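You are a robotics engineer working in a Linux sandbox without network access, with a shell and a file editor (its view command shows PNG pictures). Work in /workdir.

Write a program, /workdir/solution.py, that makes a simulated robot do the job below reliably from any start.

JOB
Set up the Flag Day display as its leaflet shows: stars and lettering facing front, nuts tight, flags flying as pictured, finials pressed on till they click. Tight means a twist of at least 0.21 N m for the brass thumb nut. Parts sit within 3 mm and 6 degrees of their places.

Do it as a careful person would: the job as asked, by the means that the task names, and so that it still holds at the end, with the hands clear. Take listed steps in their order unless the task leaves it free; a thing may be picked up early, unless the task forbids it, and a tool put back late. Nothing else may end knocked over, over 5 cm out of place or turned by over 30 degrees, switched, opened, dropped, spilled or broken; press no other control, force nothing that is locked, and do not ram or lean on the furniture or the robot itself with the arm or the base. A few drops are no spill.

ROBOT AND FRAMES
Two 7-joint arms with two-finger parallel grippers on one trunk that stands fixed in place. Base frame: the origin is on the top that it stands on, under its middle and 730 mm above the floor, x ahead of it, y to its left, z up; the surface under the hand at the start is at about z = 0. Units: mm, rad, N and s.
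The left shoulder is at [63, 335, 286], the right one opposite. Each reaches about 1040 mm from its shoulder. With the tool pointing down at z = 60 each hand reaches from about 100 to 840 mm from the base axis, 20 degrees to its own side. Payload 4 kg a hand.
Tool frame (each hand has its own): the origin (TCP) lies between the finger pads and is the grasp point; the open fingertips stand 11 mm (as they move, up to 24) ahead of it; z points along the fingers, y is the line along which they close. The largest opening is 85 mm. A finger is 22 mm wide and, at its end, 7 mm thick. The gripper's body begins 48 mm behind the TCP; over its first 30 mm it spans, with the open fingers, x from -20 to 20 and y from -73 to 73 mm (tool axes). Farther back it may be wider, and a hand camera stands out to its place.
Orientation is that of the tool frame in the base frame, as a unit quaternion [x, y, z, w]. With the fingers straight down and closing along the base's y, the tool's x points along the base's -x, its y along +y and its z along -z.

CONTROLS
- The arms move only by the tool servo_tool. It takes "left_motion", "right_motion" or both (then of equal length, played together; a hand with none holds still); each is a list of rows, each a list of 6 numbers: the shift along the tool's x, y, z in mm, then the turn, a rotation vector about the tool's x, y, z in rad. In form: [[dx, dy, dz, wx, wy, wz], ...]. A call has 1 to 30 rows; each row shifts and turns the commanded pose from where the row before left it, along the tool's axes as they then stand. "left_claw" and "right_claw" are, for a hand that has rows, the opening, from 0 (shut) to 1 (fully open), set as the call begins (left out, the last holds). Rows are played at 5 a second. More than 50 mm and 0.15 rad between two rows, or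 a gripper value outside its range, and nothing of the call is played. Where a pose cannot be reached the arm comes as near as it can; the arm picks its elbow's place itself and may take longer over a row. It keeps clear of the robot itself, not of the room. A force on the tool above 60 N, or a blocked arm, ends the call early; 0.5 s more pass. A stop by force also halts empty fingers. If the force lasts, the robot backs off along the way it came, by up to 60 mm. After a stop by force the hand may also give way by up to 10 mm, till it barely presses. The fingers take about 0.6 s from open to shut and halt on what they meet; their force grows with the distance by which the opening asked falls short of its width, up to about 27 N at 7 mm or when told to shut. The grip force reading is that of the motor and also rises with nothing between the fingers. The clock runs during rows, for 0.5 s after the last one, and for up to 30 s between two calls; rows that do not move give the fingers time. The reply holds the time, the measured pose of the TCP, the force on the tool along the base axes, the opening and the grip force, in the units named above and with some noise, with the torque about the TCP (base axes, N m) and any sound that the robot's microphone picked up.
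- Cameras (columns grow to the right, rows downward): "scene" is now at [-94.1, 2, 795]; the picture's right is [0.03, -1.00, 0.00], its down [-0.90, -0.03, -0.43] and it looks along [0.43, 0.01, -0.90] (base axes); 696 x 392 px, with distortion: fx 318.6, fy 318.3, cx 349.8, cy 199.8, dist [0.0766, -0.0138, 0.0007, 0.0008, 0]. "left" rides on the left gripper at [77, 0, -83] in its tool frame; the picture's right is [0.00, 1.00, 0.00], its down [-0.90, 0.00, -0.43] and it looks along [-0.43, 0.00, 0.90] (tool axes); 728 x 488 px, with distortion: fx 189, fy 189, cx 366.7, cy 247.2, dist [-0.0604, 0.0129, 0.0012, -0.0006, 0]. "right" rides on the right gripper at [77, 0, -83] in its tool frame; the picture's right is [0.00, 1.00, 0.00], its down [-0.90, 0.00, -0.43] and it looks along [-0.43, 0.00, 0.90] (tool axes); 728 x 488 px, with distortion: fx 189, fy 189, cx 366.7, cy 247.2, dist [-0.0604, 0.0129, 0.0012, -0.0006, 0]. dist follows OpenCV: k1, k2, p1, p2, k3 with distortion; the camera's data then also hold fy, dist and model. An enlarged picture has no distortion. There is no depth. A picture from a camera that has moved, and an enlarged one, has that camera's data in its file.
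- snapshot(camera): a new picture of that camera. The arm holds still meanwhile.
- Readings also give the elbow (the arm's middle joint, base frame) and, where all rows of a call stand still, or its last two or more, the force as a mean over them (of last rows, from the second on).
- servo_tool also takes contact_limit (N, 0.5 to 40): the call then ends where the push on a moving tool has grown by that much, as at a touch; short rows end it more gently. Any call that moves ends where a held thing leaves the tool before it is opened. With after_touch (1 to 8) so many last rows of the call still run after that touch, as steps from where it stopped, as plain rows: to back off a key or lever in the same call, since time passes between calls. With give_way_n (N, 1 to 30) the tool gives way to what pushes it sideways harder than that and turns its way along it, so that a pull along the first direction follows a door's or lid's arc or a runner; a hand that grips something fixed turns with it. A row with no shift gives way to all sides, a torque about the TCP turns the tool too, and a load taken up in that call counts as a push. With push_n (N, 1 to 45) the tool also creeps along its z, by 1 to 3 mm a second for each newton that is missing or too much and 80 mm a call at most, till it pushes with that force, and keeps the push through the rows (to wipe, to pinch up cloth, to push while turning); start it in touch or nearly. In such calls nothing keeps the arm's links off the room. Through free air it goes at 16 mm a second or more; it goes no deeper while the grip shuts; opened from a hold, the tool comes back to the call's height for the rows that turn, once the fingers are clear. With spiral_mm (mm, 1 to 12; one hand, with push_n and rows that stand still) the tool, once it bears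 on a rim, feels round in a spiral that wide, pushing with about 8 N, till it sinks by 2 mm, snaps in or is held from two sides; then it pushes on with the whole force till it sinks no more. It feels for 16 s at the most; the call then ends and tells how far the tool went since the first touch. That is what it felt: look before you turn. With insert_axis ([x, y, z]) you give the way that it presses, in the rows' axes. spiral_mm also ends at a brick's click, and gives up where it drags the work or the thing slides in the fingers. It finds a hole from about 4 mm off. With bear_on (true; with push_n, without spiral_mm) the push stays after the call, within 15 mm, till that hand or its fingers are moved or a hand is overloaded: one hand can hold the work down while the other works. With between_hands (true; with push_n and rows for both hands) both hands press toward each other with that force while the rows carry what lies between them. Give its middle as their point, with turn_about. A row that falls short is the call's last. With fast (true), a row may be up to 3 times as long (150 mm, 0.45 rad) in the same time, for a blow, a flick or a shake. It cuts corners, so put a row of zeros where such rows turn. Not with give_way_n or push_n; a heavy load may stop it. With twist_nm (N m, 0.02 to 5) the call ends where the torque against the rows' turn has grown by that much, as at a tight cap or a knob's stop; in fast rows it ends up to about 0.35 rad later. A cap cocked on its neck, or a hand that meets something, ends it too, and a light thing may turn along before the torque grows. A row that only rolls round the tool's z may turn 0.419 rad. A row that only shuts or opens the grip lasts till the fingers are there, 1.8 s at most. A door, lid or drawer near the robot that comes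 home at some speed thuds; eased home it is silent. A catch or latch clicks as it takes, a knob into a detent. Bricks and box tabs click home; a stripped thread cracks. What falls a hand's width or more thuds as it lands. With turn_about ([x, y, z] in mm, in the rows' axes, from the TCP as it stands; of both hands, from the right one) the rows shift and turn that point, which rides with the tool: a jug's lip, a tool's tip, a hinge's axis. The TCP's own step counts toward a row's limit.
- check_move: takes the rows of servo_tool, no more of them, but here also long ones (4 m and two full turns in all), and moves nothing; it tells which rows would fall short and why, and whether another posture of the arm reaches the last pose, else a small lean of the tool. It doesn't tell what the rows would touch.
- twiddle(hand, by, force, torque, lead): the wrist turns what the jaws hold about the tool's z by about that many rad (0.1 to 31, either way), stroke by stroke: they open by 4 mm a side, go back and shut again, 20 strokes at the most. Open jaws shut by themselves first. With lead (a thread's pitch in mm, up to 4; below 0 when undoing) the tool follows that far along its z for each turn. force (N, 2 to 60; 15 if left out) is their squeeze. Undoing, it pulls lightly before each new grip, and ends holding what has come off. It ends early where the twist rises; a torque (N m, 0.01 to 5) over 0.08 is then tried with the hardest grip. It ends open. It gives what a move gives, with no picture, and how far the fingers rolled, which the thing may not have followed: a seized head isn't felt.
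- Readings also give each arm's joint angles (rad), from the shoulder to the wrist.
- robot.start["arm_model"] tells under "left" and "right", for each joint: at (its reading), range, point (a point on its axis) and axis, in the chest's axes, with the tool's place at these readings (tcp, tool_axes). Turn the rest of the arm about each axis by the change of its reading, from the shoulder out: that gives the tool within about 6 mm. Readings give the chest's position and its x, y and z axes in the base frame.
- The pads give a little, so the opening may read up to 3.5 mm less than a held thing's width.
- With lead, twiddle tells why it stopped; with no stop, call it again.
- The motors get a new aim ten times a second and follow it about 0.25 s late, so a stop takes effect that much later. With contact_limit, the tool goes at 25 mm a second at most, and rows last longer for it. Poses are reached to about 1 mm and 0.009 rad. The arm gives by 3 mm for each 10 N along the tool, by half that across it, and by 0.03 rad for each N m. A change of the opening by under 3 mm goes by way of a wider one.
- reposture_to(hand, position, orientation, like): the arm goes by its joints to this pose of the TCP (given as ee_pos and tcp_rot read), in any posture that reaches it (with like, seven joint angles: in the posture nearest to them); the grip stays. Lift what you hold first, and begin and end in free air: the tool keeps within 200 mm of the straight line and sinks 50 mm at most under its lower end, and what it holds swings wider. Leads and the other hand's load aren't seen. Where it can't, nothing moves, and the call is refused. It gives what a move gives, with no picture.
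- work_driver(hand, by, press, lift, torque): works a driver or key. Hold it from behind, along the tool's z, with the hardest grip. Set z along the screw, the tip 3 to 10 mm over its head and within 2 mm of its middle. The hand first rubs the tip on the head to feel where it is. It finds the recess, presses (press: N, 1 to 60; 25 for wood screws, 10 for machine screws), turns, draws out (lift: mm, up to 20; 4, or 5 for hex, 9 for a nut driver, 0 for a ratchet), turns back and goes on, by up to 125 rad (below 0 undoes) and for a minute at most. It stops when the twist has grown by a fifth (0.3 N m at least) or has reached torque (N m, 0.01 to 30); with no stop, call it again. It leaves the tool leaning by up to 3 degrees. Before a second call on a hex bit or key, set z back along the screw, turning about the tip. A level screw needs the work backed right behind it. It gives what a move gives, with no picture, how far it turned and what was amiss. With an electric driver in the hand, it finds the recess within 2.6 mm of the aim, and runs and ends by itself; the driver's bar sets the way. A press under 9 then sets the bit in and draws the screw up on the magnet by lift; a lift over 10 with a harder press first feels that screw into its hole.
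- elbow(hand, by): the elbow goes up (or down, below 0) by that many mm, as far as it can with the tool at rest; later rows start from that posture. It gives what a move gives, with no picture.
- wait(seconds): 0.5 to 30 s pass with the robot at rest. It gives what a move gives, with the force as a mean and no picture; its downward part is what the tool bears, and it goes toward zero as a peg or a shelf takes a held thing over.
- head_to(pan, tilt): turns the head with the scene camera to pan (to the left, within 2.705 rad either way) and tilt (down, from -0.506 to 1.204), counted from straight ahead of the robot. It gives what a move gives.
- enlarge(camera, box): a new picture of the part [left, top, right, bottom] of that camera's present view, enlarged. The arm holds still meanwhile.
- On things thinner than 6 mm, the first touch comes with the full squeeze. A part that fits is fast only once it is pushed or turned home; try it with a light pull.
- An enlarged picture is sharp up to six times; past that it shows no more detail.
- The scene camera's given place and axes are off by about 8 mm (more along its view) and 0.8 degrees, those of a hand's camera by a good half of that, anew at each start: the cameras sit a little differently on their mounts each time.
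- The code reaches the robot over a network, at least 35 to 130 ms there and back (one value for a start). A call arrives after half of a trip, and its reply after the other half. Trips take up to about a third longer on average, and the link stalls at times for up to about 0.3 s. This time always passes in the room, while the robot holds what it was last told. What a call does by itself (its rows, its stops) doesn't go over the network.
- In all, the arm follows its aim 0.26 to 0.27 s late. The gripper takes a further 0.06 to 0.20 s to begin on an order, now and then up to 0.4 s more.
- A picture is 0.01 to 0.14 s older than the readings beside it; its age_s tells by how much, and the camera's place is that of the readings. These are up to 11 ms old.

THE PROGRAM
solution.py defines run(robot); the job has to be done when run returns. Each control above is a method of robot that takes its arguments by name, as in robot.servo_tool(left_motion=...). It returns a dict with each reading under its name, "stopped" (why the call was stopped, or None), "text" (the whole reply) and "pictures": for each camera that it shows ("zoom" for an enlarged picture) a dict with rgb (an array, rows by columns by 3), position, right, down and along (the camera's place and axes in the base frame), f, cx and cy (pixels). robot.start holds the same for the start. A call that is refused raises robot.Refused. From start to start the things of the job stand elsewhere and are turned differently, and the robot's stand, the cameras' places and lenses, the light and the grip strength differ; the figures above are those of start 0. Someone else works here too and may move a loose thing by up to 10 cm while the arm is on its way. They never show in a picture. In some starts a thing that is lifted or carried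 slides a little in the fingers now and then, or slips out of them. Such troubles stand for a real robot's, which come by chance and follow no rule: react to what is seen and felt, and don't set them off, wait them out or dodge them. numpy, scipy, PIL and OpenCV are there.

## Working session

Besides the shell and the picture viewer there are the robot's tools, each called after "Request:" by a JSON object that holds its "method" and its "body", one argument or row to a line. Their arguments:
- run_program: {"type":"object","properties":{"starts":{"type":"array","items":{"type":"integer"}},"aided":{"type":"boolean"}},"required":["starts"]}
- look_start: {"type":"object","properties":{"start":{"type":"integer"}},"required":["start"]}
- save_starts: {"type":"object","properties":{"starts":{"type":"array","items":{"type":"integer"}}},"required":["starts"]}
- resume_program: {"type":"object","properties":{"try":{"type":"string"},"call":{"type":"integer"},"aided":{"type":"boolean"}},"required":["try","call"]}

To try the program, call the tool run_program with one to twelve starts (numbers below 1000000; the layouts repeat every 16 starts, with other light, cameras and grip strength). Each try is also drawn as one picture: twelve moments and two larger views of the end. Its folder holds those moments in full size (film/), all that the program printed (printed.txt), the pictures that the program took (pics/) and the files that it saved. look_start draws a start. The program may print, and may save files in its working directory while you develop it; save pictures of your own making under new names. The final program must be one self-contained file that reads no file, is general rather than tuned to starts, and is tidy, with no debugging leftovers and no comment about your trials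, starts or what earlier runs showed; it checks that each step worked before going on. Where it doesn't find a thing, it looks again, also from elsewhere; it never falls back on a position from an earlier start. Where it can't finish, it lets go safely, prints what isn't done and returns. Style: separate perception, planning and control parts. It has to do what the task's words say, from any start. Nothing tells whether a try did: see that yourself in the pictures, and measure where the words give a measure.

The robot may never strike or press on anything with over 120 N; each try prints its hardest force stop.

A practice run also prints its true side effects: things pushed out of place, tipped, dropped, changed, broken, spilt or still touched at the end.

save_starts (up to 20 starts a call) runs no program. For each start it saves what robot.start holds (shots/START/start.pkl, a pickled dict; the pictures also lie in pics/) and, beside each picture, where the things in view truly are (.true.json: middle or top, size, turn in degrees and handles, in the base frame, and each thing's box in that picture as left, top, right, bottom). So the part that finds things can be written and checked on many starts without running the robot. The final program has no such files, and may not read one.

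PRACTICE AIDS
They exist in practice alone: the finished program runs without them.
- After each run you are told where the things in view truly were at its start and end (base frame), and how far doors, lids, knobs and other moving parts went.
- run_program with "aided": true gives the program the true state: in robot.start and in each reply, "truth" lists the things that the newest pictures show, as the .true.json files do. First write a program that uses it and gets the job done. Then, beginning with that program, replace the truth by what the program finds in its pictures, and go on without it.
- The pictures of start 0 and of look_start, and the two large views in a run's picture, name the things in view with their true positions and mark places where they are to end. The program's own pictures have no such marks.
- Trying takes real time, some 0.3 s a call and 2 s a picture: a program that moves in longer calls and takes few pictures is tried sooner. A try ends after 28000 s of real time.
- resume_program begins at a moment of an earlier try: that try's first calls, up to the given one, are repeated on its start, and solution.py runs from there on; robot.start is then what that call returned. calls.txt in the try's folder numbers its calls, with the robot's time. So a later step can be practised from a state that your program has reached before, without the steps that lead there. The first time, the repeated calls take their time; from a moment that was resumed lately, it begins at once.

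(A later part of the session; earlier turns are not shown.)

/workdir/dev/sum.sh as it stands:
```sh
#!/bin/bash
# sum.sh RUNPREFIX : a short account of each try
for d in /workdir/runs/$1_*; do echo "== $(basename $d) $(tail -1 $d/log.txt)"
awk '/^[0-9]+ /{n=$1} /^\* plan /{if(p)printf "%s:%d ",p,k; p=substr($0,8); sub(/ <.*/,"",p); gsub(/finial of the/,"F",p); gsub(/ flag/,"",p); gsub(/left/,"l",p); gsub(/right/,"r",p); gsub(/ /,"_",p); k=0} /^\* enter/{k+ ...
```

Request:
{"method": "run_program", "body": {
  "starts": [125,126,127,128,129,130,131,132,133,134,135,136]
}}

```text
start 125: the program ran to its end; ended at 1132 s after 483 calls; force stops 0; side effects: none; picture: runs/041_start125/film.png
truly, at the start (base frame, mm): cast iron foot middle [344.0, -234.0, 27.0], turned -100.0 degrees; red plinth middle [264.0, -21.0, 6.0], turned 3.0 degrees; starred arch middle [228.0, 77.0, 32.0], turned 170.0 degrees; red-staffed tin flag middle [200.0, -496.0, 84.0], turned -120.0 degrees; blue-staffed tin flag middle [297.0, -553.0, 91.0], turned -120.0 degrees; white-staffed tin flag middle [393.0, -610.0, 99.0], turned -120.0 degrees; blue-staffed tin flag middle [345.0, -581.0, 91.0], turned -120.0 degrees; red-staffed tin flag middle [249.0, -524.0, 84.0], turned -120.0 degrees; flag day plaque middle [484.0, -242.0, 26.0], turned -101.0 degrees; gilt finial middle [170.0, -230.0, 17.0], turned 147.0 degrees; gilt finial middle [191.0, -189.0, 17.0], turned 96.0 degrees; gilt finial middle [218.0, -241.0, 17.0], turned -159.0 degrees; gilt finial middle [226.0, -284.0, 17.0], turned -140.0 degrees; gilt finial middle [195.0, -373.0, 17.0], turned 147.0 degrees; brass thumb nut middle [472.0, -116.0, 7.0], turned 161.0 degrees; brass thumb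 nut middle [494.0, -341.0, 7.0], turned -152.0 degrees
truly, at the end (base frame, mm): cast iron foot middle [344.0, -234.0, 27.0], turned -100.0 degrees; red plinth middle [356.0, -236.0, 24.0], turned 80.0 degrees; starred arch middle [356.0, -235.0, 62.0], turned -100.0 degrees; red-staffed tin flag middle [361.0, -132.0, 80.0], turned 78.0 degrees; blue-staffed tin flag middle [370.0, -157.0, 122.0], turned 81.0 degrees; white-staffed tin flag middle [365.0, -277.0, 153.0], turned -100.0 degrees; blue-staffed tin flag middle [342.0, -313.0, 122.0], turned -101.0 degrees; red-staffed tin flag middle [322.0, -334.0, 80.0], turned -101.0 degrees; flag day plaque middle [305.0, -226.0, 27.0], turned -100.0 degrees; gilt finial middle [373.0, -244.0, 250.0], turned 75.0 degrees; gilt finial middle [315.0, -366.0, 164.0], turned 29.0 degrees; gilt finial middle [344.0, -316.0, 219.0], turned 133.0 degrees; gilt finial middle [368.0, -99.0, 164.0], turned -68.0 degrees; gilt finial middle [372.0, -155.0, 219.0], turned 46.0 degrees; brass thumb nut middle [339.0, -332.0, 51.0], turned 18.0 degrees; brass thumb nut middle [374.0, -139.0, 51.0], turned -131.0 degrees

start 126: the program ran to its end; ended at 1173 s after 514 calls; force stops 0; side effects: none; picture: runs/041_start126/film.png
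truly, at the start (base frame, mm): cast iron foot middle [289.0, -72.0, 27.0], turned -91.0 degrees; red plinth middle [275.0, 137.0, 6.0], turned -7.0 degrees; starred arch middle [216.0, 245.0, 32.0], turned 7.0 degrees; red-staffed tin flag middle [204.0, -345.0, 84.0], turned -110.0 degrees; blue-staffed tin flag middle [309.0, -384.0, 91.0], turned -110.0 degrees; white-staffed tin flag middle [414.0, -423.0, 99.0], turned -110.0 degrees; blue-staffed tin flag middle [362.0, -403.0, 91.0], turned -110.0 degrees; red-staffed tin flag middle [257.0, -364.0, 84.0], turned -110.0 degrees; flag day plaque middle [423.0, -96.0, 26.0], turned -81.0 degrees; gilt finial middle [108.0, -24.0, 17.0], turned -176.0 degrees; gilt finial middle [187.0, 4.0, 17.0], turned 180.0 degrees; gilt finial middle [169.0, -57.0, 17.0], turned -28.0 degrees; gilt finial middle [193.0, -132.0, 17.0], turned -160.0 degrees; gilt finial middle [191.0, -243.0, 17.0], turned -167.0 degrees; brass thumb nut middle [430.0, 47.0, 7.0], turned 172.0 degrees; brass thumb nut middle [344.0, -238.0, 7.0], turned -166.0 degrees
truly, at the end (base frame, mm): cast iron foot middle [289.0, -72.0, 27.0], turned -91.0 degrees; red plinth middle [301.0, -72.0, 24.0], turned 90.0 degrees; starred arch middle [301.0, -71.0, 62.0], turned -91.0 degrees; red-staffed tin flag middle [287.0, 32.0, 80.0], turned 89.0 degrees; blue-staffed tin flag middle [300.0, -151.0, 122.0], turned -92.0 degrees; white-staffed tin flag middle [315.0, -110.0, 153.0], turned -91.0 degrees; blue-staffed tin flag middle [304.0, 8.0, 122.0], turned 89.0 degrees; red-staffed tin flag middle [286.0, -174.0, 80.0], turned -90.0 degrees; flag day plaque middle [249.0, -72.0, 27.0], turned -91.0 degrees; gilt finial middle [288.0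, -207.0, 164.0], turned 13.0 degrees; gilt finial middle [302.0, -153.0, 219.0], turned 53.0 degrees; gilt finial middle [316.0, -76.0, 250.0], turned -15.0 degrees; gilt finial middle [306.0, 10.0, 219.0], turned -94.0 degrees; gilt finial middle [288.0, 65.0, 164.0], turned -133.0 degrees; brass thumb nut middle [302.0, 26.0, 51.0], turned 128.0 degrees; brass thumb nut middle [300.0, -170.0, 51.0], turned 159.0 degrees

start 127: the program ran to its end; ended at 1094 s after 491 calls; force stops 0; side effects: none; picture: runs/041_start127/film.png
truly, at the start (base frame, mm): cast iron foot middle [298.0, -33.0, 27.0], turned -88.0 degrees; red plinth middle [272.0, 214.0, 6.0], turned 15.0 degrees; starred arch middle [237.0, 375.0, 32.0], turned -158.0 degrees; red-staffed tin flag middle [235.0, -332.0, 84.0], turned -69.0 degrees; blue-staffed tin flag middle [340.0, -293.0, 91.0], turned -69.0 degrees; white-staffed tin flag middle [445.0, -253.0, 99.0], turned -69.0 degrees; blue-staffed tin flag middle [392.0, -273.0, 91.0], turned -69.0 degrees; red-staffed tin flag middle [288.0, -312.0, 84.0], turned -69.0 degrees; flag day plaque middle [418.0, 18.0, 26.0], turned -96.0 degrees; gilt finial middle [235.0, 123.0, 17.0], turned -173.0 degrees; gilt finial middle [150.0, 107.0, 17.0], turned -165.0 degrees; gilt finial middle [147.0, -41.0, 17.0], turned -178.0 degrees; gilt finial middle [210.0, -15.0, 17.0], turned -112.0 degrees; gilt finial middle [138.0, 16.0, 17.0], turned 105.0 degrees; brass thumb nut middle [429.0, 138.0, 7.0], turned -168.0 degrees; brass thumb nut middle [428.0, -86.0, 7.0], turned -177.0 degrees
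truly, at the end (base frame, mm): cast iron foot middle [298.0, -32.0, 27.0], turned -88.0 degrees; red plinth middle [310.0, -33.0, 24.0], turned 92.0 degrees; starred arch middle [310.0, -33.0, 62.0], turned -88.0 degrees; red-staffed tin flag middle [294.0, 70.0, 80.0], turned 90.0 degrees; blue-staffed tin flag middle [306.0, 47.0, 122.0], turned 94.0 degrees; white-staffed tin flag middle [327.0, -71.0, 153.0], turned -88.0 degrees; blue-staffed tin flag middle [315.0, -112.0, 122.0], turned -87.0 degrees; red-staffed tin flag middle [297.0, -136.0, 80.0], turned -90.0 degrees; flag day plaque middle [258.0, -34.0, 27.0], turned -88.0 degrees; gilt finial middle [307.0, 49.0, 219.0], turned -126.0 degrees; gilt finial middle [317.0, -114.0, 219.0], turned 118.0 degrees; gilt finial middle [294.0, 103.0, 164.0], turned -129.0 degrees; gilt finial middle [327.0, -37.0, 250.0], turned 175.0 degrees; gilt finial middle [299.0, -169.0, 164.0], turned 68.0 degrees; brass thumb nut middle [313.0, -130.0, 51.0], turned 139.0 degrees; brass thumb nut middle [307.0, 66.0, 51.0], turned 138.0 degrees

start 128: the program ran to its end; ended at 1053 s after 467 calls; force stops 0; side effects: none; picture: runs/041_start128/film.png
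truly, at the start (base frame, mm): cast iron foot middle [348.0, -68.0, 27.0], turned -102.0 degrees; red plinth middle [265.0, 151.0, 6.0], turned -8.0 degrees; starred arch middle [235.0, 265.0, 32.0], turned 169.0 degrees; red-staffed tin flag middle [224.0, -399.0, 84.0], turned -66.0 degrees; blue-staffed tin flag middle [326.0, -353.0, 91.0], turned -66.0 degrees; white-staffed tin flag middle [428.0, -307.0, 99.0], turned -66.0 degrees; blue-staffed tin flag middle [377.0, -330.0, 91.0], turned -66.0 degrees; red-staffed tin flag middle [275.0, -376.0, 84.0], turned -66.0 degrees; flag day plaque middle [482.0, -39.0, 26.0], turned -79.0 degrees; gilt finial middle [220.0, 73.0, 17.0], turned -150.0 degrees; gilt finial middle [184.0, -49.0, 17.0], turned 157.0 degrees; gilt finial middle [206.0, 6.0, 17.0], turned 161.0 degrees; gilt finial middle [202.0, -91.0, 17.0], turned 179.0 degrees; gilt finial middle [230.0, -45.0, 17.0], turned -150.0 degrees; brass thumb nut middle [490.0, 75.0, 7.0], turned -176.0 degrees; brass thumb nut middle [487.0, -169.0, 7.0], turned -169.0 degrees
truly, at the end (base frame, mm): cast iron foot middle [347.0, -69.0, 27.0], turned -103.0 degrees; red plinth middle [358.0, -71.0, 24.0], turned 77.0 degrees; starred arch middle [359.0, -71.0, 62.0], turned -103.0 degrees; red-staffed tin flag middle [366.0, 33.0, 80.0], turned 78.0 degrees; blue-staffed tin flag middle [374.0, 7.0, 122.0], turned 79.0 degrees; white-staffed tin flag middle [367.0, -113.0, 153.0], turned -101.0 degrees; blue-staffed tin flag middle [342.0, -148.0, 122.0], turned -103.0 degrees; red-staffed tin flag middle [324.0, -168.0, 80.0], turned -100.0 degrees; flag day plaque middle [308.0, -59.0, 27.0], turned -102.0 degrees; gilt finial middle [342.0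, -151.0, 219.0], turned 125.0 degrees; gilt finial middle [317.0, -200.0, 164.0], turned 89.0 degrees; gilt finial middle [373.0, 10.0, 219.0], turned 152.0 degrees; gilt finial middle [373.0, 65.0, 164.0], turned -124.0 degrees; gilt finial middle [374.0, -80.0, 250.0], turned -176.0 degrees; brass thumb nut middle [380.0, 25.0, 51.0], turned 152.0 degrees; brass thumb nut middle [338.0, -167.0, 51.0], turned 120.0 degrees

start 129: the program ran to its end; ended at 1037 s after 491 calls; force stops 0; side effects: none; picture: runs/041_start129/film.png
truly, at the start (base frame, mm): cast iron foot middle [364.0, -44.0, 27.0], turned -87.0 degrees; red plinth middle [283.0, 315.0, 6.0], turned 9.0 degrees; starred arch middle [253.0, 184.0, 32.0], turned -15.0 degrees; red-staffed tin flag middle [274.0, -316.0, 84.0], turned -82.0 degrees; blue-staffed tin flag middle [385.0, -301.0, 91.0], turned -82.0 degrees; white-staffed tin flag middle [496.0, -286.0, 99.0], turned -82.0 degrees; blue-staffed tin flag middle [440.0, -293.0, 91.0], turned -82.0 degrees; red-staffed tin flag middle [329.0, -308.0, 84.0], turned -82.0 degrees; flag day plaque middle [515.0, -45.0, 26.0], turned -95.0 degrees; gilt finial middle [268.0, 32.0, 17.0], turned 163.0 degrees; gilt finial middle [265.0, -27.0, 17.0], turned 166.0 degrees; gilt finial middle [179.0, -69.0, 17.0], turned -30.0 degrees; gilt finial middle [251.0, -107.0, 17.0], turned 21.0 degrees; gilt finial middle [201.0, -107.0, 17.0], turned 152.0 degrees; brass thumb nut middle [414.0, 132.0, 7.0], turned -163.0 degrees; brass thumb nut middle [469.0, -142.0, 7.0], turned 163.0 degrees
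truly, at the end (base frame, mm): cast iron foot middle [364.0, -44.0, 27.0], turned -87.0 degrees; red plinth middle [376.0, -44.0, 24.0], turned 93.0 degrees; starred arch middle [376.0, -44.0, 62.0], turned -87.0 degrees; red-staffed tin flag middle [356.0, 58.0, 80.0], turned 95.0 degrees; blue-staffed tin flag middle [382.0, -123.0, 122.0], turned -86.0 degrees; white-staffed tin flag middle [394.0, -82.0, 153.0], turned -87.0 degrees; blue-staffed tin flag middle [373.0, 36.0, 122.0], turned 94.0 degrees; red-staffed tin flag middle [368.0, -147.0, 80.0], turned -87.0 degrees; flag day plaque middle [325.0, -47.0, 27.0], turned -87.0 degrees; gilt finial middle [372.0, -180.0, 164.0], turned 46.0 degrees; gilt finial middle [375.0, 38.0, 219.0], turned -147.0 degrees; gilt finial middle [356.0, 91.0, 164.0], turned 38.0 degrees; gilt finial middle [394.0, -48.0, 250.0], turned 23.0 degrees; gilt finial middle [383.0, -125.0, 219.0], turned 31.0 degrees; brass thumb nut middle [382.0, -142.0, 51.0], turned 128.0 degrees; brass thumb nut middle [371.0, 54.0, 51.0], turned 158.0 degrees

start 130: the program ran to its end; ended at 1017 s after 462 calls; force stops 0; side effects: none; picture: runs/041_start130/film.png
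truly, at the start (base frame, mm): cast iron foot middle [348.0, -67.0, 27.0], turned -87.0 degrees; red plinth middle [360.0, 150.0, 6.0], turned 0.0 degrees; starred arch middle [273.0, 284.0, 32.0], turned -32.0 degrees; red-staffed tin flag middle [216.0, -335.0, 84.0], turned -89.0 degrees; blue-staffed tin flag middle [327.0, -333.0, 91.0], turned -89.0 degrees; white-staffed tin flag middle [439.0, -332.0, 99.0], turned -89.0 degrees; blue-staffed tin flag middle [383.0, -332.0, 91.0], turned -89.0 degrees; red-staffed tin flag middle [271.0, -334.0, 84.0], turned -89.0 degrees; flag day plaque middle [471.0, -27.0, 26.0], turned -98.0 degrees; gilt finial middle [189.0, 16.0, 17.0], turned 155.0 degrees; gilt finial middle [195.0, -51.0, 17.0], turned -175.0 degrees; gilt finial middle [251.0, 39.0, 17.0], turned -58.0 degrees; gilt finial middle [251.0, -36.0, 17.0], turned 178.0 degrees; gilt finial middle [220.0, -162.0, 17.0], turned 153.0 degrees; brass thumb nut middle [485.0, 84.0, 7.0], turned -160.0 degrees; brass thumb nut middle [478.0, -146.0, 7.0], turned 154.0 degrees
truly, at the end (base frame, mm): cast iron foot middle [347.0, -67.0, 27.0], turned -87.0 degrees; red plinth middle [360.0, -66.0, 24.0], turned 93.0 degrees; starred arch middle [359.0, -67.0, 62.0], turned -87.0 degrees; red-staffed tin flag middle [339.0, 35.0, 80.0], turned 93.0 degrees; blue-staffed tin flag middle [362.0, -146.0, 122.0], turned -88.0 degrees; white-staffed tin flag middle [377.0, -105.0, 153.0], turned -86.0 degrees; blue-staffed tin flag middle [356.0, 12.0, 122.0], turned 93.0 degrees; red-staffed tin flag middle [349.0, -170.0, 80.0], turned -88.0 degrees; flag day plaque middle [307.0, -69.0, 27.0], turned -87.0 degrees; gilt finial middle [336.0, 68.0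, 164.0], turned -152.0 degrees; gilt finial middle [351.0, -203.0, 164.0], turned 152.0 degrees; gilt finial middle [363.0, -148.0, 219.0], turned -149.0 degrees; gilt finial middle [357.0, 15.0, 219.0], turned -136.0 degrees; gilt finial middle [375.0, -71.0, 250.0], turned 171.0 degrees; brass thumb nut middle [364.0, -165.0, 51.0], turned 121.0 degrees; brass thumb nut middle [355.0, 31.0, 51.0], turned 123.0 degrees

start 131: the program ran to its end; ended at 1122 s after 510 calls; force stops 0; side effects: none; picture: runs/041_start131/film.png
truly, at the start (base frame, mm): cast iron foot middle [225.0, 39.0, 27.0], turned -93.0 degrees; red plinth middle [255.0, 252.0, 6.0], turned 1.0 degrees; starred arch middle [288.0, 327.0, 32.0], turned -1.0 degrees; red-staffed tin flag middle [141.0, -184.0, 84.0], turned -106.0 degrees; blue-staffed tin flag middle [249.0, -215.0, 91.0], turned -106.0 degrees; white-staffed tin flag middle [357.0, -245.0, 99.0], turned -106.0 degrees; blue-staffed tin flag middle [303.0, -230.0, 91.0], turned -106.0 degrees; red-staffed tin flag middle [195.0, -200.0, 84.0], turned -106.0 degrees; flag day plaque middle [330.0, 82.0, 26.0], turned -90.0 degrees; gilt finial middle [107.0, 164.0, 17.0], turned 87.0 degrees; gilt finial middle [91.0, 47.0, 17.0], turned 167.0 degrees; gilt finial middle [104.0, 120.0, 17.0], turned 145.0 degrees; gilt finial middle [129.0, 50.0, 17.0], turned 173.0 degrees; gilt finial middle [132.0, 7.0, 17.0], turned -167.0 degrees; brass thumb nut middle [377.0, 181.0, 7.0], turned 148.0 degrees; brass thumb nut middle [389.0, 82.0, 7.0], turned -172.0 degrees
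truly, at the end (base frame, mm): cast iron foot middle [225.0, 38.0, 27.0], turned -93.0 degrees; red plinth middle [237.0, 38.0, 24.0], turned 87.0 degrees; starred arch middle [237.0, 38.0, 62.0], turned -93.0 degrees; red-staffed tin flag middle [228.0, 142.0, 80.0], turned 87.0 degrees; blue-staffed tin flag middle [235.0, -41.0, 122.0], turned -92.0 degrees; white-staffed tin flag middle [251.0, -2.0, 153.0], turned -92.0 degrees; blue-staffed tin flag middle [241.0, 118.0, 122.0], turned 89.0 degrees; red-staffed tin flag middle [217.0, -63.0, 80.0], turned -92.0 degrees; flag day plaque middle [185.0, 41.0, 27.0], turned -93.0 degrees; gilt finial middle [231.0, 175.0, 164.0], turned 163.0 degrees; gilt finial middle [236.0, -43.0, 219.0], turned 87.0 degrees; gilt finial middle [243.0, 120.0, 219.0], turned -159.0 degrees; gilt finial middle [253.0, 32.0, 250.0], turned 141.0 degrees; gilt finial middle [214.0, -96.0, 164.0], turned 141.0 degrees; brass thumb nut middle [231.0, -60.0, 51.0], turned 92.0 degrees; brass thumb nut middle [242.0, 136.0, 51.0], turned 154.0 degrees

start 132: the program ran to its end; ended at 995 s after 458 calls; force stops 0; side effects: none; picture: runs/041_start132/film.png
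truly, at the start (base frame, mm): cast iron foot middle [346.0, -57.0, 27.0], turned 81.0 degrees; red plinth middle [414.0, 186.0, 6.0], turned -3.0 degrees; starred arch middle [367.0, 286.0, 32.0], turned 8.0 degrees; red-staffed tin flag middle [257.0, -318.0, 84.0], turned -87.0 degrees; blue-staffed tin flag middle [369.0, -311.0, 91.0], turned -87.0 degrees; white-staffed tin flag middle [480.0, -305.0, 99.0], turned -87.0 degrees; blue-staffed tin flag middle [424.0, -308.0, 91.0], turned -87.0 degrees; red-staffed tin flag middle [313.0, -314.0, 84.0], turned -87.0 degrees; flag day plaque middle [477.0, -24.0, 26.0], turned -96.0 degrees; gilt finial middle [332.0, 124.0, 17.0], turned 178.0 degrees; gilt finial middle [199.0, -106.0, 17.0], turned 165.0 degrees; gilt finial middle [214.0, 40.0, 17.0], turned -157.0 degrees; gilt finial middle [238.0, -102.0, 17.0], turned -171.0 degrees; gilt finial middle [209.0, -166.0, 17.0], turned -148.0 degrees; brass thumb nut middle [471.0, 72.0, 7.0], turned -165.0 degrees; brass thumb nut middle [492.0, -123.0, 7.0], turned 154.0 degrees
truly, at the end (base frame, mm): cast iron foot middle [345.0, -57.0, 27.0], turned 81.0 degrees; red plinth middle [333.0, -56.0, 24.0], turned 81.0 degrees; starred arch middle [334.0, -56.0, 62.0], turned 81.0 degrees; red-staffed tin flag middle [365.0, 43.0, 80.0], turned 82.0 degrees; blue-staffed tin flag middle [345.0, 23.0, 122.0], turned 81.0 degrees; white-staffed tin flag middle [326.0, -15.0, 153.0], turned 80.0 degrees; blue-staffed tin flag middle [321.0, -134.0, 122.0], turned -99.0 degrees; red-staffed tin flag middle [333.0, -160.0, 80.0], turned -99.0 degrees; flag day plaque middle [385.0, -63.0, 27.0], turned 81.0 degrees; gilt finial middle [328.0, -192.0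, 164.0], turned 84.0 degrees; gilt finial middle [321.0, -137.0, 219.0], turned 65.0 degrees; gilt finial middle [345.0, 25.0, 219.0], turned 150.0 degrees; gilt finial middle [320.0, -49.0, 250.0], turned 134.0 degrees; gilt finial middle [372.0, 75.0, 164.0], turned -57.0 degrees; brass thumb nut middle [318.0, -152.0, 51.0], turned 127.0 degrees; brass thumb nut middle [348.0, 42.0, 51.0], turned 126.0 degrees

start 133: the program ran to its end; ended at 1110 s after 503 calls; force stops 0; side effects: none; picture: runs/041_start133/film.png
truly, at the start (base frame, mm): cast iron foot middle [354.0, -58.0, 27.0], turned -100.0 degrees; red plinth middle [314.0, 149.0, 6.0], turned -2.0 degrees; starred arch middle [372.0, 261.0, 32.0], turned -19.0 degrees; red-staffed tin flag middle [261.0, -322.0, 84.0], turned -92.0 degrees; blue-staffed tin flag middle [373.0, -326.0, 91.0], turned -92.0 degrees; white-staffed tin flag middle [485.0, -329.0, 99.0], turned -92.0 degrees; blue-staffed tin flag middle [429.0, -327.0, 91.0], turned -92.0 degrees; red-staffed tin flag middle [317.0, -324.0, 84.0], turned -92.0 degrees; flag day plaque middle [482.0, -24.0, 26.0], turned -71.0 degrees; gilt finial middle [160.0, -27.0, 17.0], turned -171.0 degrees; gilt finial middle [195.0, 27.0, 17.0], turned 168.0 degrees; gilt finial middle [207.0, -30.0, 17.0], turned -178.0 degrees; gilt finial middle [192.0, -90.0, 17.0], turned -164.0 degrees; gilt finial middle [326.0, -221.0, 17.0], turned 180.0 degrees; brass thumb nut middle [475.0, 108.0, 7.0], turned -176.0 degrees; brass thumb nut middle [468.0, -156.0, 7.0], turned 35.0 degrees
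truly, at the end (base frame, mm): cast iron foot middle [354.0, -58.0, 27.0], turned -100.0 degrees; red plinth middle [365.0, -60.0, 24.0], turned 80.0 degrees; starred arch middle [366.0, -60.0, 62.0], turned -99.0 degrees; red-staffed tin flag middle [368.0, 44.0, 80.0], turned 81.0 degrees; blue-staffed tin flag middle [353.0, -138.0, 122.0], turned -99.0 degrees; white-staffed tin flag middle [374.0, -101.0, 153.0], turned -100.0 degrees; blue-staffed tin flag middle [380.0, 19.0, 122.0], turned 81.0 degrees; red-staffed tin flag middle [334.0, -159.0, 80.0], turned -100.0 degrees; flag day plaque middle [314.0, -51.0, 27.0], turned -100.0 degrees; gilt finial middle [380.0, -67.0, 250.0], turned -167.0 degrees; gilt finial middle [382.0, 20.0, 219.0], turned -143.0 degrees; gilt finial middle [374.0, 77.0, 164.0], turned -97.0 degrees; gilt finial middle [353.0, -140.0, 219.0], turned 79.0 degrees; gilt finial middle [330.0, -191.0, 164.0], turned 159.0 degrees; brass thumb nut middle [382.0, 37.0, 51.0], turned 154.0 degrees; brass thumb nut middle [349.0, -157.0, 51.0], turned 5.0 degrees

start 134: the program ran to its end; ended at 1293 s after 564 calls; force stops 0; side effects: none; picture: runs/041_start134/film.png
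truly, at the start (base frame, mm): cast iron foot middle [244.0, 20.0, 27.0], turned -87.0 degrees; red plinth middle [279.0, 251.0, 6.0], turned 9.0 degrees; starred arch middle [323.0, 366.0, 32.0], turned -176.0 degrees; red-staffed tin flag middle [146.0, -273.0, 84.0], turned -77.0 degrees; blue-staffed tin flag middle [255.0, -247.0, 91.0], turned -77.0 degrees; white-staffed tin flag middle [364.0, -222.0, 99.0], turned -77.0 degrees; blue-staffed tin flag middle [310.0, -234.0, 91.0], turned -77.0 degrees; red-staffed tin flag middle [201.0, -260.0, 84.0], turned -77.0 degrees; flag day plaque middle [410.0, 62.0, 26.0], turned -95.0 degrees; gilt finial middle [115.0, 218.0, 17.0], turned -176.0 degrees; gilt finial middle [71.0, 38.0, 17.0], turned 95.0 degrees; gilt finial middle [145.0, 53.0, 17.0], turned -178.0 degrees; gilt finial middle [143.0, 7.0, 17.0], turned 89.0 degrees; gilt finial middle [150.0, -74.0, 17.0], turned -179.0 degrees; brass thumb nut middle [377.0, 156.0, 7.0], turned 169.0 degrees; brass thumb nut middle [351.0, 40.0, 7.0], turned -176.0 degrees
truly, at the end (base frame, mm): cast iron foot middle [244.0, 20.0, 27.0], turned -87.0 degrees; red plinth middle [255.0, 21.0, 24.0], turned 93.0 degrees; starred arch middle [255.0, 22.0, 62.0], turned -87.0 degrees; red-staffed tin flag middle [236.0, 124.0, 80.0], turned 92.0 degrees; blue-staffed tin flag middle [262.0, -57.0, 122.0], turned -86.0 degrees; white-staffed tin flag middle [274.0, -17.0, 153.0], turned -87.0 degrees; blue-staffed tin flag middle [252.0, 101.0, 122.0], turned 95.0 degrees; red-staffed tin flag middle [247.0, -82.0, 80.0], turned -85.0 degrees; flag day plaque middle [204.0, 19.0, 27.0], turned -87.0 degrees; gilt finial middle [249.0, -114.0, 164.0],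 turned -15.0 degrees; gilt finial middle [256.0, 103.0, 219.0], turned 13.0 degrees; gilt finial middle [263.0, -60.0, 219.0], turned 126.0 degrees; gilt finial middle [275.0, 18.0, 250.0], turned 61.0 degrees; gilt finial middle [235.0, 157.0, 164.0], turned -84.0 degrees; brass thumb nut middle [250.0, 119.0, 51.0], turned 137.0 degrees; brass thumb nut middle [261.0, -77.0, 51.0], turned 130.0 degrees

start 135: the program ran to its end; ended at 1331 s after 579 calls; force stops 0; side effects: none; picture: runs/041_start135/film.png
truly, at the start (base frame, mm): cast iron foot middle [343.0, -369.0, 27.0], turned -100.0 degrees; red plinth middle [327.0, -101.0, 6.0], turned -2.0 degrees; starred arch middle [186.0, 33.0, 32.0], turned 12.0 degrees; red-staffed tin flag middle [215.0, -668.0, 84.0], turned -82.0 degrees; blue-staffed tin flag middle [325.0, -652.0, 91.0], turned -82.0 degrees; white-staffed tin flag middle [436.0, -636.0, 99.0], turned -82.0 degrees; blue-staffed tin flag middle [381.0, -644.0, 91.0], turned -82.0 degrees; red-staffed tin flag middle [270.0, -660.0, 84.0], turned -82.0 degrees; flag day plaque middle [473.0, -314.0, 26.0], turned -94.0 degrees; gilt finial middle [287.0, -208.0, 17.0], turned -154.0 degrees; gilt finial middle [350.0, -166.0, 17.0], turned -172.0 degrees; gilt finial middle [238.0, -348.0, 17.0], turned -162.0 degrees; gilt finial middle [197.0, -385.0, 17.0], turned -9.0 degrees; gilt finial middle [243.0, -482.0, 17.0], turned 168.0 degrees; brass thumb nut middle [480.0, -196.0, 7.0], turned -58.0 degrees; brass thumb nut middle [458.0, -469.0, 7.0], turned -178.0 degrees
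truly, at the end (base frame, mm): cast iron foot middle [343.0, -369.0, 27.0], turned -100.0 degrees; red plinth middle [355.0, -371.0, 24.0], turned 80.0 degrees; starred arch middle [355.0, -371.0, 62.0], turned -100.0 degrees; red-staffed tin flag middle [322.0, -469.0, 80.0], turned -99.0 degrees; blue-staffed tin flag middle [344.0, -449.0, 122.0], turned -99.0 degrees; white-staffed tin flag middle [365.0, -412.0, 153.0], turned -100.0 degrees; blue-staffed tin flag middle [371.0, -293.0, 122.0], turned 80.0 degrees; red-staffed tin flag middle [357.0, -266.0, 80.0], turned 81.0 degrees; flag day plaque middle [304.0, -362.0, 27.0], turned -100.0 degrees; gilt finial middle [344.0, -451.0, 219.0], turned 140.0 degrees; gilt finial middle [372.0, -379.0, 250.0], turned 133.0 degrees; gilt finial middle [374.0, -291.0, 219.0], turned -124.0 degrees; gilt finial middle [313.0, -501.0, 164.0], turned -132.0 degrees; gilt finial middle [361.0, -234.0, 164.0], turned -123.0 degrees; brass thumb nut middle [372.0, -274.0, 51.0], turned -117.0 degrees; brass thumb nut middle [339.0, -468.0, 51.0], turned 123.0 degrees

start 136: the program ran to its end; ended at 1084 s after 516 calls; force stops 0; side effects: none; picture: runs/041_start136/film.png
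truly, at the start (base frame, mm): cast iron foot middle [338.0, -44.0, 27.0], turned -92.0 degrees; red plinth middle [247.0, 170.0, 6.0], turned 178.0 degrees; starred arch middle [563.0, 229.0, 32.0], turned -151.0 degrees; red-staffed tin flag middle [197.0, -326.0, 84.0], turned -74.0 degrees; blue-staffed tin flag middle [304.0, -296.0, 91.0], turned -74.0 degrees; white-staffed tin flag middle [412.0, -265.0, 99.0], turned -74.0 degrees; blue-staffed tin flag middle [358.0, -280.0, 91.0], turned -74.0 degrees; red-staffed tin flag middle [251.0, -311.0, 84.0], turned -74.0 degrees; flag day plaque middle [463.0, -27.0, 26.0], turned -66.0 degrees; gilt finial middle [181.0, -6.0, 17.0], turned 161.0 degrees; gilt finial middle [203.0, 37.0, 17.0], turned -173.0 degrees; gilt finial middle [246.0, 35.0, 17.0], turned 164.0 degrees; gilt finial middle [204.0, -76.0, 17.0], turned 12.0 degrees; gilt finial middle [250.0, -157.0, 17.0], turned 155.0 degrees; brass thumb nut middle [449.0, 109.0, 7.0], turned -173.0 degrees; brass thumb nut middle [489.0, -136.0, 7.0], turned 165.0 degrees
truly, at the end (base frame, mm): cast iron foot middle [338.0, -44.0, 27.0], turned -92.0 degrees; red plinth middle [349.0, -45.0, 24.0], turned -91.0 degrees; starred arch middle [349.0, -45.0, 62.0], turned -92.0 degrees; red-staffed tin flag middle [339.0, 58.0, 80.0], turned 88.0 degrees; blue-staffed tin flag middle [348.0, -125.0, 123.0], turned -92.0 degrees; white-staffed tin flag middle [364.0, -85.0, 153.0], turned -92.0 degrees; blue-staffed tin flag middle [352.0, 34.0, 122.0], turned 90.0 degrees; red-staffed tin flag middle [333.0, -147.0, 80.0], turned -90.0 degrees; flag day plaque middle [298.0, -42.0, 27.0], turned -92.0 degrees; gilt finial middle [349.0, -127.0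, 219.0], turned 34.0 degrees; gilt finial middle [341.0, 91.0, 164.0], turned -125.0 degrees; gilt finial middle [355.0, 37.0, 219.0], turned -123.0 degrees; gilt finial middle [367.0, -51.0, 250.0], turned 23.0 degrees; gilt finial middle [332.0, -180.0, 164.0], turned 135.0 degrees; brass thumb nut middle [346.0, -142.0, 51.0], turned 125.0 degrees; brass thumb nut middle [353.0, 54.0, 51.0], turned 126.0 degrees
```

```bash
cd /workdir; cp -r src src_041; dev/sum.sh 041 | cut -c1-330; grep -h "twists" runs/041_start12[5-8]/log.txt | cut -c1-150; for d in runs/041_*; do echo -n "$(grep -c 'heard=.*\(snap\|click\)' $d/log.txt) "; done; ls runs/041_start125 | grep -v '^[ov][0-9]\|^state' ; cat runs/041_start125/printed.txt | head
```

```text
== 041_start125 END real 1269 s
plinth_r_0.40:1 arch_r_0.09:1 
 !79[l_nut_r_0.08] * SETBACK the part for the left nut is not where it was l_nut_r_0.08:0 l_nut_r_0.09:1 r_nut_r_0.39:1 plaque_r_1.03:1 white_r_0.09:1 r_blue_r_0.52:1 l_blue_r_0.13:1 r_red_r_0.55:1 l_red_r_0.27:1 F_r_red_r_0.48:1 F_r_blue_r_0.47:1 F_white_r_0.34:1 F_l_red_l_0.27:1 t-1.49 t3.48 t-3.50 t2.50 t4.00 t-1.00 t-1.00 t0
== 041_start126 END real 1393 s
plinth_r_0.36:1 arch_r_0.11:1 
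 !82[l_nut_r_0.08] * SETBACK the fingers missed the part for the left nut l_nut_r_0.08:0 l_nut_r_0.23:1 r_nut_l_0.32:3 plaque_l_1.22:1 white_r_0.32:3 l_blue_r_0.17:1 r_blue_l_0.63:1 r_red_l_1.07:1 l_red_l_0.41:1 F_l_red_l_0.12:1 F_r_red_l_0.68:1 F_l_blue_l_0.01:1 F_r_blue_l_0.17:1 t-0.50 t-0.50 t-15.00 t5.00 t3.00 t0.00 t-0.00 t
== 041_start127 END real 1291 s
plinth_r_0.34:1 arch_l_0.62:1 
 !93[l_nut_l_0.08] * sb: the left arm did not get across: stopped (left hand): the held thing left the tool; t 
 !93[l_nut_l_0.08] * SETBACK the left arm did not get across: stopped (left hand): the held thing left the tool; the commanded po l_nut_l_0.08:0 l_nut_l_0.25:2 r_nut_l_0.07:1 plaque_l_1.03:1 white_l_0.29:1 r_blue_l_0.36:1 l_blue_l_0.25:1 r_red_l_1.04:1 l_red_r_1.03:1 F_r_red_r_0.57:1 F_l_blue_r_0.14:1 F_r_blue_r_0.00:2 F_white_r
== 041_start128 END real 1266 s
plinth_r_0.36:1 arch_r_0.06:1 l_nut_r_0.10:1 r_nut_r_0.12:1 plaque_r_1.05:1 white_r_0.08:1 
 !252[r_blue_r_0.65] REFUSED 
 !254[r_blue_r_0.65] * sb: the right arm was stopped: stopped in row 29 (right hand): the arm was blocked (upper r_blue_r_0.65:1 l_blue_r_0.25:1 r_red_r_0.91:1 l_red_r_0.78:1 F_r_red_r_0.29:1 F_l_blue_r_0.10:1 F_r_blue_r_0.02:1 F_white_r_0.08:1 t0.50 t1.00 t-1.00 t2.00 t1.50 t0.00 t1.00 t-1.00 t-0.50 t1.50 F_l_red_l_0.37:1
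== 041_start129 END real 1252 s
plinth_r_0.36:1 arch_r_0.08:1 l_nut_r_0.08:1 r_nut_r_0.10:1 plaque_r_1.45:1 white_r_0.08:1 l_blue_r_0.13:1 r_blue_l_0.62:2 r_red_l_0.69:11 l_red_l_0.39:1 F_l_red_l_0.17:1 F_l_blue_l_0.01:1 F_r_blue_l_0.22:1 F_white_l_0.02:1 t1.00 t14.00 t-5.00 t4.00 t2.00 t1.00 t0.01 t-0.50 t1.00 t0.50 F_r_red_r_0.38:1
== 041_start130 END real 1238 s
plinth_r_0.37:1 arch_r_0.07:1 l_nut_r_0.08:1 r_nut_r_0.11:1 plaque_r_1.04:1 white_r_0.08:1 l_blue_r_0.13:1 r_blue_l_0.66:1 r_red_l_1.25:1 
 !304[l_red_l_0.46] REFUSED l_red_l_0.46:1 F_l_red_l_0.19:1 F_l_blue_l_0.01:1 F_r_blue_l_0.31:1 F_white_l_0.02:1 t2.50 t-1.50 t-4.00 t2.00 t1.00 t0.00 t-1.00 t-1.00 t-0.00 t1.00 F_r_red_r_0.65:1
== 041_start131 END real 1291 s
plinth_r_0.68:1 arch_r_0.10:1 l_nut_r_0.08:1 r_nut_r_0.11:1 plaque_r_1.13:1 white_r_0.04:1 l_blue_r_0.23:1 r_blue_l_0.55:1 r_red_l_0.74:1 
 !323[l_red_l_0.80] REFUSED l_red_l_0.80:1 F_l_red_l_0.67:1 F_l_blue_l_0.22:1 F_r_blue_r_0.73:1 F_white_r_0.08:1 t-2.50 t-3.00 t-4.00 t4.00 t1.00 t-0.50 t0.49 t-0.00 t0.50 t2.00 F_r_red_r_2.59:1
== 041_start132 END real 1213 s
plinth_r_0.35:1 arch_r_0.05:1 l_nut_r_0.17:1 r_nut_r_0.07:1 plaque_r_1.06:1 white_r_0.12:1 l_blue_r_0.10:1 
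 !261[r_blue_l_0.67] REFUSED r_blue_l_0.67:1 r_red_l_0.30:1 l_red_r_0.60:1 F_l_red_r_0.14:1 F_l_blue_r_0.08:1 F_r_blue_r_0.17:1 F_white_r_0.11:1 t-1.00 t0.01 t-3.00 t3.00 t-1.50 t-1.00 t0.50 t-0.50 t-0.50 t-1.00 F_r_red_l_0.28:1
== 041_start133 END real 1284 s
plinth_r_0.36:1 arch_r_0.08:1 l_nut_r_0.09:1 r_nut_r_0.07:1 plaque_r_1.06:1 white_r_0.07:2 l_blue_r_0.18:1 r_blue_l_0.61:1 r_red_l_1.01:1 l_red_l_0.27:1 F_l_red_l_0.05:1 F_l_blue_l_0.06:1 F_white_l_0.07:1 F_r_blue_l_0.13:1 t-0.00 t-1.00 t-4.00 t2.00 t3.50 t0.00 t-1.00 t-1.00 t0.50 t-1.00 F_r_red_l_0.77:1
== 041_start134 END real 1456 s

 !42[plinth_r_0.34] * SETBACK the fingers met something on their way to the part for the plinth plinth_r_0.34:0 
 !88[plinth_r_0.34] * sb: the plinth does not come home plinth_r_0.34:5 arch_l_0.53:1 r_nut_l_0.07:1 l_nut_r_0.32:1 plaque_r_1.17:1 white_r_0.06:1 l_blue_r_0.23:1 r_blue_l_0.52:1 r_red_l_0.77:1 l_red_r_1.98:1 F_r_red_r_0.50:1 F_l_blue_r_0.93:2 F_r_blue_r_0.05:1 F_white_r_0.31:1 t-0.50 t-2.00 t-8.00 t4.00 t3.50 t-0.50 t1.00 t-0.0
== 041_start135 END real 1546 s
plinth_r_0.43:1 arch_r_0.17:1 l_nut_r_0.14:1 r_nut_r_0.14:1 plaque_r_1.06:1 white_r_0.12:1 r_blue_r_0.31:1 l_blue_r_0.15:1 r_red_r_0.37:1 l_red_r_0.77:1 
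 !333[F_l_red_r_0.50] * sb: the finial of the left red flag does not go onto the staff 
 !335[F_l_red_r_0.50] REFUSED 
 !357[F_l_red_r_0.50] 357 servo {claw: 0.25} 2r0 r t800 p[371.5 -235.7 200.0] F[-0.3 -0.1 1.1] w21.2 g0  heard=thud 
 !362[F_l_red_r_0.50] * sb: the finial of the left red flag does not click 
 !362[F_l_red_r_0.50] * SETBACK the finial of the left red flag does not click F_l_red_r_0.50:8 F_r_red_r_0.56:2 F_r_blue_r_0.20:1 F_white_r_0.07:1 
 !439[F_l_red_l_1.07] 439 repos  l t1006 p[348.5 -207.0 335.3] F[0.2 0.2 -0.2] w0.1 g23 dq0.02  stopped=stopped (left hand): the hel 
 !439[F_l_red_l_1.07] * sb: the left arm did not get across: stopped (left hand): the held thing left the tool; t 
 !439[F_l_red_l_1.07] * SETBACK the left arm did not get across: stopped (left hand): the held thing left the tool; the commanded po F_l_red_l_1.07:0 F_l_blue_l_0.05:1 
 !505[F_l_red_r_1.26] * sb: the finial of the left red flag does not go in t0.00 t-2.50 t-15.49 t1.00 t2.00 t0.50 t0.51 t-1.50 t1.00 t-0.50 F_l_red_r_1.26:9
== 041_start136 END real 1300 s
plinth_r_0.36:1 arch_r_0.15:1 l_nut_r_0.08:1 r_nut_r_0.10:1 plaque_r_1.04:1 white_r_0.07:1 l_blue_r_0.16:1 r_blue_l_0.61:1 r_red_l_0.81:1 l_red_l_0.79:1 F_l_red_l_0.20:1 F_l_blue_l_0.07:1 F_r_blue_l_0.15:1 F_white_l_0.02:1 t3.00 t1.00 t-4.00 t5.50 t3.50 t0.00 t0.50 t0.00 t1.00 t-0.50 F_r_red_l_0.54:1
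* twists [0.3, 0.22, 0.04, 0.16, 0.43, 0.59, 0.61, 0.46, 0.3, 0.09, -0.23, 0.65, 0.58, 0.44, 0.21, -0.02]
* twists [-0.12, 0.2, 0.41, 0.44, 0.71, 0.47, 0.34, 0.08, -0.12, 0.42, 0.72, 0.39, 0.28, 0.07, -0.15, 0.57]
* twists [0.32, 0.38, 0.29, 0.17, -0.0, -0.06, 0.23, 0.43, 0.29, 0.18, 0.08, -0.07, 0.45, 0.34, 0.23, 0.08]
* twists [0.2, 0.19, -0.05, -0.17, 0.15, 0.48, 0.4, 0.23, 0.18, 0.04, -0.07, 0.52, 0.28, 0.18, 0.15, -0.03]
* twists [0.21, 0.22, 0.22, 0.12, 0.08, -0.08, 0.3, 0.25, 0.19, 0.09, -0.01, 0.08, 0.23, 0.22, 0.09, 0.01]
* twists [-0.11, 0.23, 0.4, 0.18, 0.2, 0.06, -0.04, 0.13, 0.24, 0.11, 0.09, -0.18, -0.14, 0.3, 0.11, 0.09]
* twists [0.12, 0.21, 0.33, 0.21, 0.16, 0.07, 0.01, 0.38, 0.28, 0.19, 0.19, 0.1, -0.02, 0.31, 0.29, 0.19]
* twists [0.03, -0.1, 0.26, 0.28, 0.23, 0.21, 0.13, -0.03, -0.11, 0.27, 0.26, 0.08, 0.08, -0.11, 0.35, 0.21]
5 5 5 5 5 5 5 5 5 5 5 5 calls.txt
film
film.png
log.txt
pics
printed.txt
solution.py
```

View /workdir/runs/041_start132/film.png

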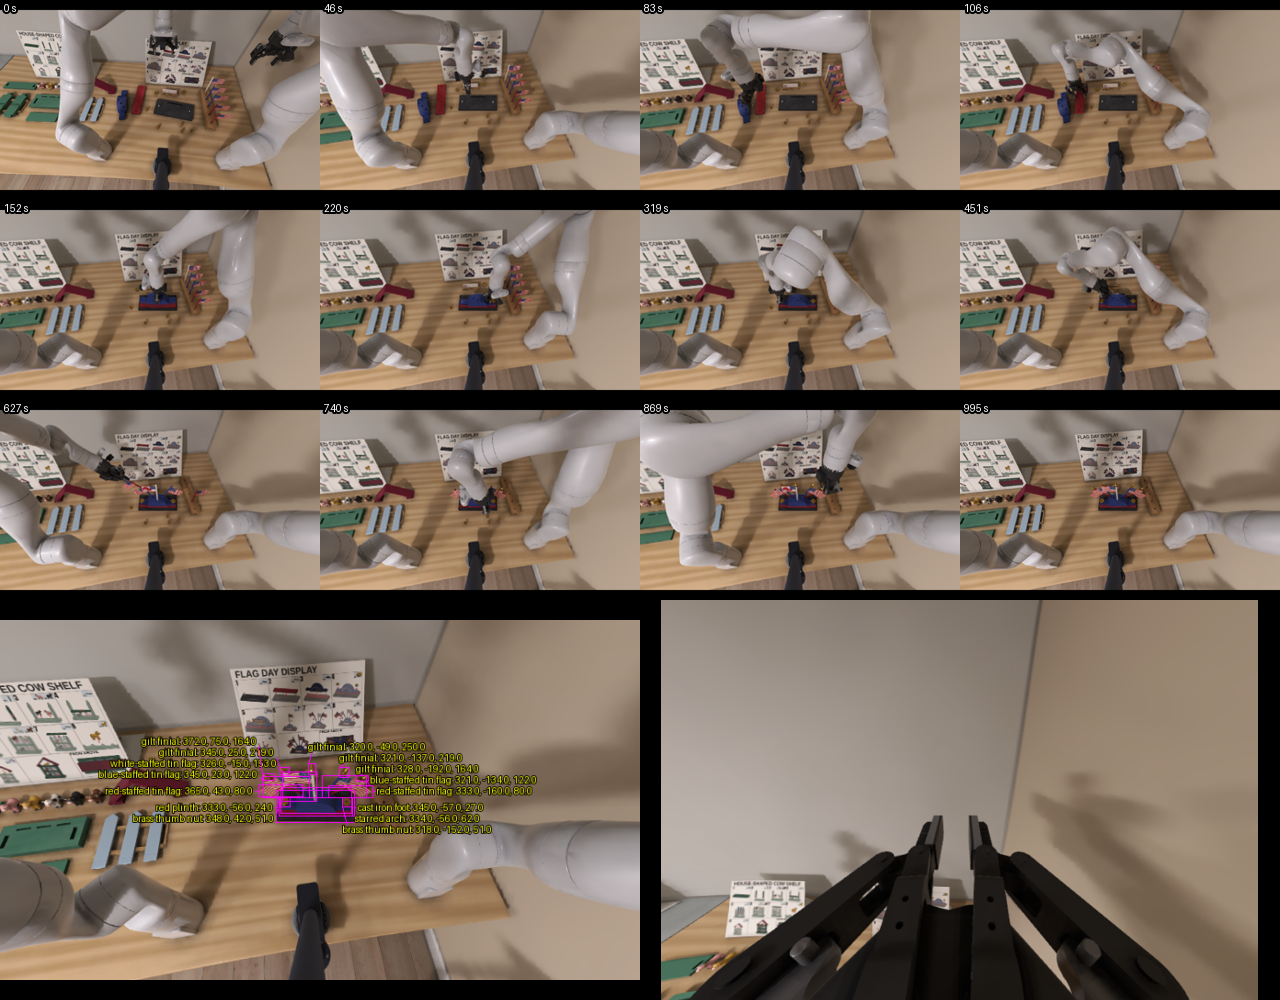

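```bash
cd /workdir; cat dev/ev.sh; for s in 128 130 131 132 135; do grep -B2 -A4 REFUSED runs/041_start$s/log.txt | sed -e "s/'position.*'orientation[^}]*}//" | cut -c1-420; echo; done
```

```text
#!/bin/bash
# ev.sh RUN FROM TO [pattern] : events between two call numbers
awk -v a=$2 -v b=$3 '/^[0-9]+ /{n=$1} n>=a && n<=b && (/^\* |truth|heard|REFUSED/) {print n, $0}' /workdir/runs/$1/log.txt | grep -E "${4:-.}" | grep -v "^[0-9]* \* examined @" | sed -E 's/ sd \[[^]]*\]//; s/ +/ /g; s/ mr \[[^]]*\]//; s/([0-9]{2}\.[0-9])[0-9]/\1/g' | cut -c1-${W:-170}
251 servo  5r[-7.63 0.0 -39.27] r t555 p[359.3 -301.7 226.9] F[0.1 0.1 0.0] w8.1 g22 
252 servo  2r[-5.93 1.26 -28.76] r t556 p[359.8 -300.5 255.8] F[0.1 -0.2 0.0] w8.1 g22 
REFUSED reposture_to {'hand': 'right',  it found no way there; nothing moved
253 servo  30r[-21.5 -2.2 -32.87] r t563 p[349.9 -277.5 292.2] F[-0.1 -0.1 -0.1] w8.1 g22 
254 servo  30r[20.02 -9.17 -21.94] r t570 p[336.5 -261.5 312.7] F[0.3 0.3 -0.2] w8.1 g22 the right upper arm leant on something up to 52 N row 29 (right hand): the arm was blocked (upper arm on something outside); the commanded pose is now the measured one the right upper arm leant on something up to 52 N= hardest press of base trunk or arm so far=47 N stops so far=1
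* setback while seating: the right arm was stopped: stopped in row 29 (right hand): the arm was blocked (upper arm on something outside); the commanded pose is now the measured one
255 servo  3r[-27.71 11.74 -3.65] r t572 p[364.2 -265.8 323.0] F[-0.6 0.2 0.2] w8.1 g22  hardest press of base trunk or arm so far=47 N stops so far=1

303 servo  5r[0.0 0.0 -40.0] l t678 p[214.3 -304.0 211.3] F[-0.1 0.7 -1.0] w7.8 g41 
304 servo  4r[-0.13 -0.75 -60.06] l t679 p[214.4 -304.6 271.1] F[-0.3 -0.9 -0.2] w7.8 g42 
REFUSED reposture_to {'hand': 'left',  it found no way there; nothing moved
305 servo  30r[390.18 -40.76 -200.22] l t686 p[337.1 103.5 346.5] F[0.1 0.4 -0.2] w7.8 g42 
306 servo  1r0 l t687 p[337.0 103.0 346.5] F[0.7 -0.2 -1.1] w7.8 g42 
307 servo  6r[0.14 97.2 100.71] l t689 p[337.1 103.2 206.8] F[0.3 0.2 0.0] w7.8 g42 
308 enlar {'left' 'box': [308 197 429 278]}

322 servo  5r[7.63 -0.0 -39.27] l t714 p[148.4 -153.2 213.0] F[0.6 -0.5 -0.1] w7.8 g32 
323 servo  10r[46.03 -8.51 -235.85] l t717 p[147.0 -152.6 451.6] F[0.7 -0.7 -0.6] w7.8 g32 
REFUSED reposture_to {'hand': 'left',  it found no way there; nothing moved
324 servo  30r[339.33 -216.3 25.6] l t723 p[231.2 209.4 447.4] F[0.1 0.2 -0.3] w7.8 g32 
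325 servo  1r0 l t724 p[231.6 209.6 447.4] F[0.0 0.7 0.4] w7.8 g32 
326 servo  10r[-32.94 166.75 169.47] l t726 p[232.5 209.3 207.9] F[0.8 0.0 -0.1] w7.8 g32 
327 enlar {'left' 'box': [303 212 424 293]}

260 servo  6r[-7.63 0.0 -39.27] l t573 p[357.5 -279.5 228.0] F[-0.4 0.5 0.1] w7.8 g21 
261 servo  3r[-5.39 1.39 -30.01] l t575 p[356.2 -279.3 258.3] F[-0.3 -0.7 0.5] w7.8 g22 
REFUSED reposture_to {'hand': 'left',  it found no way there; nothing moved
262 servo  30r[-298.73 79.22 -208.48] l t581 p[356.5 40.9 462.4] F[-0.1 0.7 0.0] w7.8 g22 
263 servo  1r0 l t582 p[356.6 40.7 462.1] F[-0.1 -0.7 -0.5] w7.8 g21 
264 servo  8r[36.05 -71.13 172.45] l t584 p[355.7 41.5 272.7] F[0.9 -0.1 -0.6] w7.8 g22 
265 enlar {'left' 'box': [311 178 433 260]}

334 servo {lim: 10.0} 9r[-11.88 -0.27 -37.1] r t754 p[345.0 -185.4 199.0] F[0.2 0.0 -0.5] w15.7 g28 
335 servo  3r[-11.2 -20.76 -18.84] r t756 p[344.8 -183.9 229.6] F[0.1 -0.1 -1.5] w15.7 g28 
REFUSED reposture_to {'hand': 'right',  it found no way there; nothing moved
336 servo  30r[-10.33 10.91 7.33] r t762 p[361.0 -205.7 239.3] F[-0.3 0.2 0.2] w15.7 g28 
337 servo  16r[16.23 -0.25 -7.28] r t766 p[374.8 -211.7 251.1] F[0.1 -0.5 -0.4] w15.7 g28 
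338 servo  2r[-13.47 -5.81 26.11] r t767 p[375.2 -212.8 220.5] F[0.0 0.0 -0.3] w15.7 g27 
339 enlar {'right' 'box': [299 249 420 330]}
```

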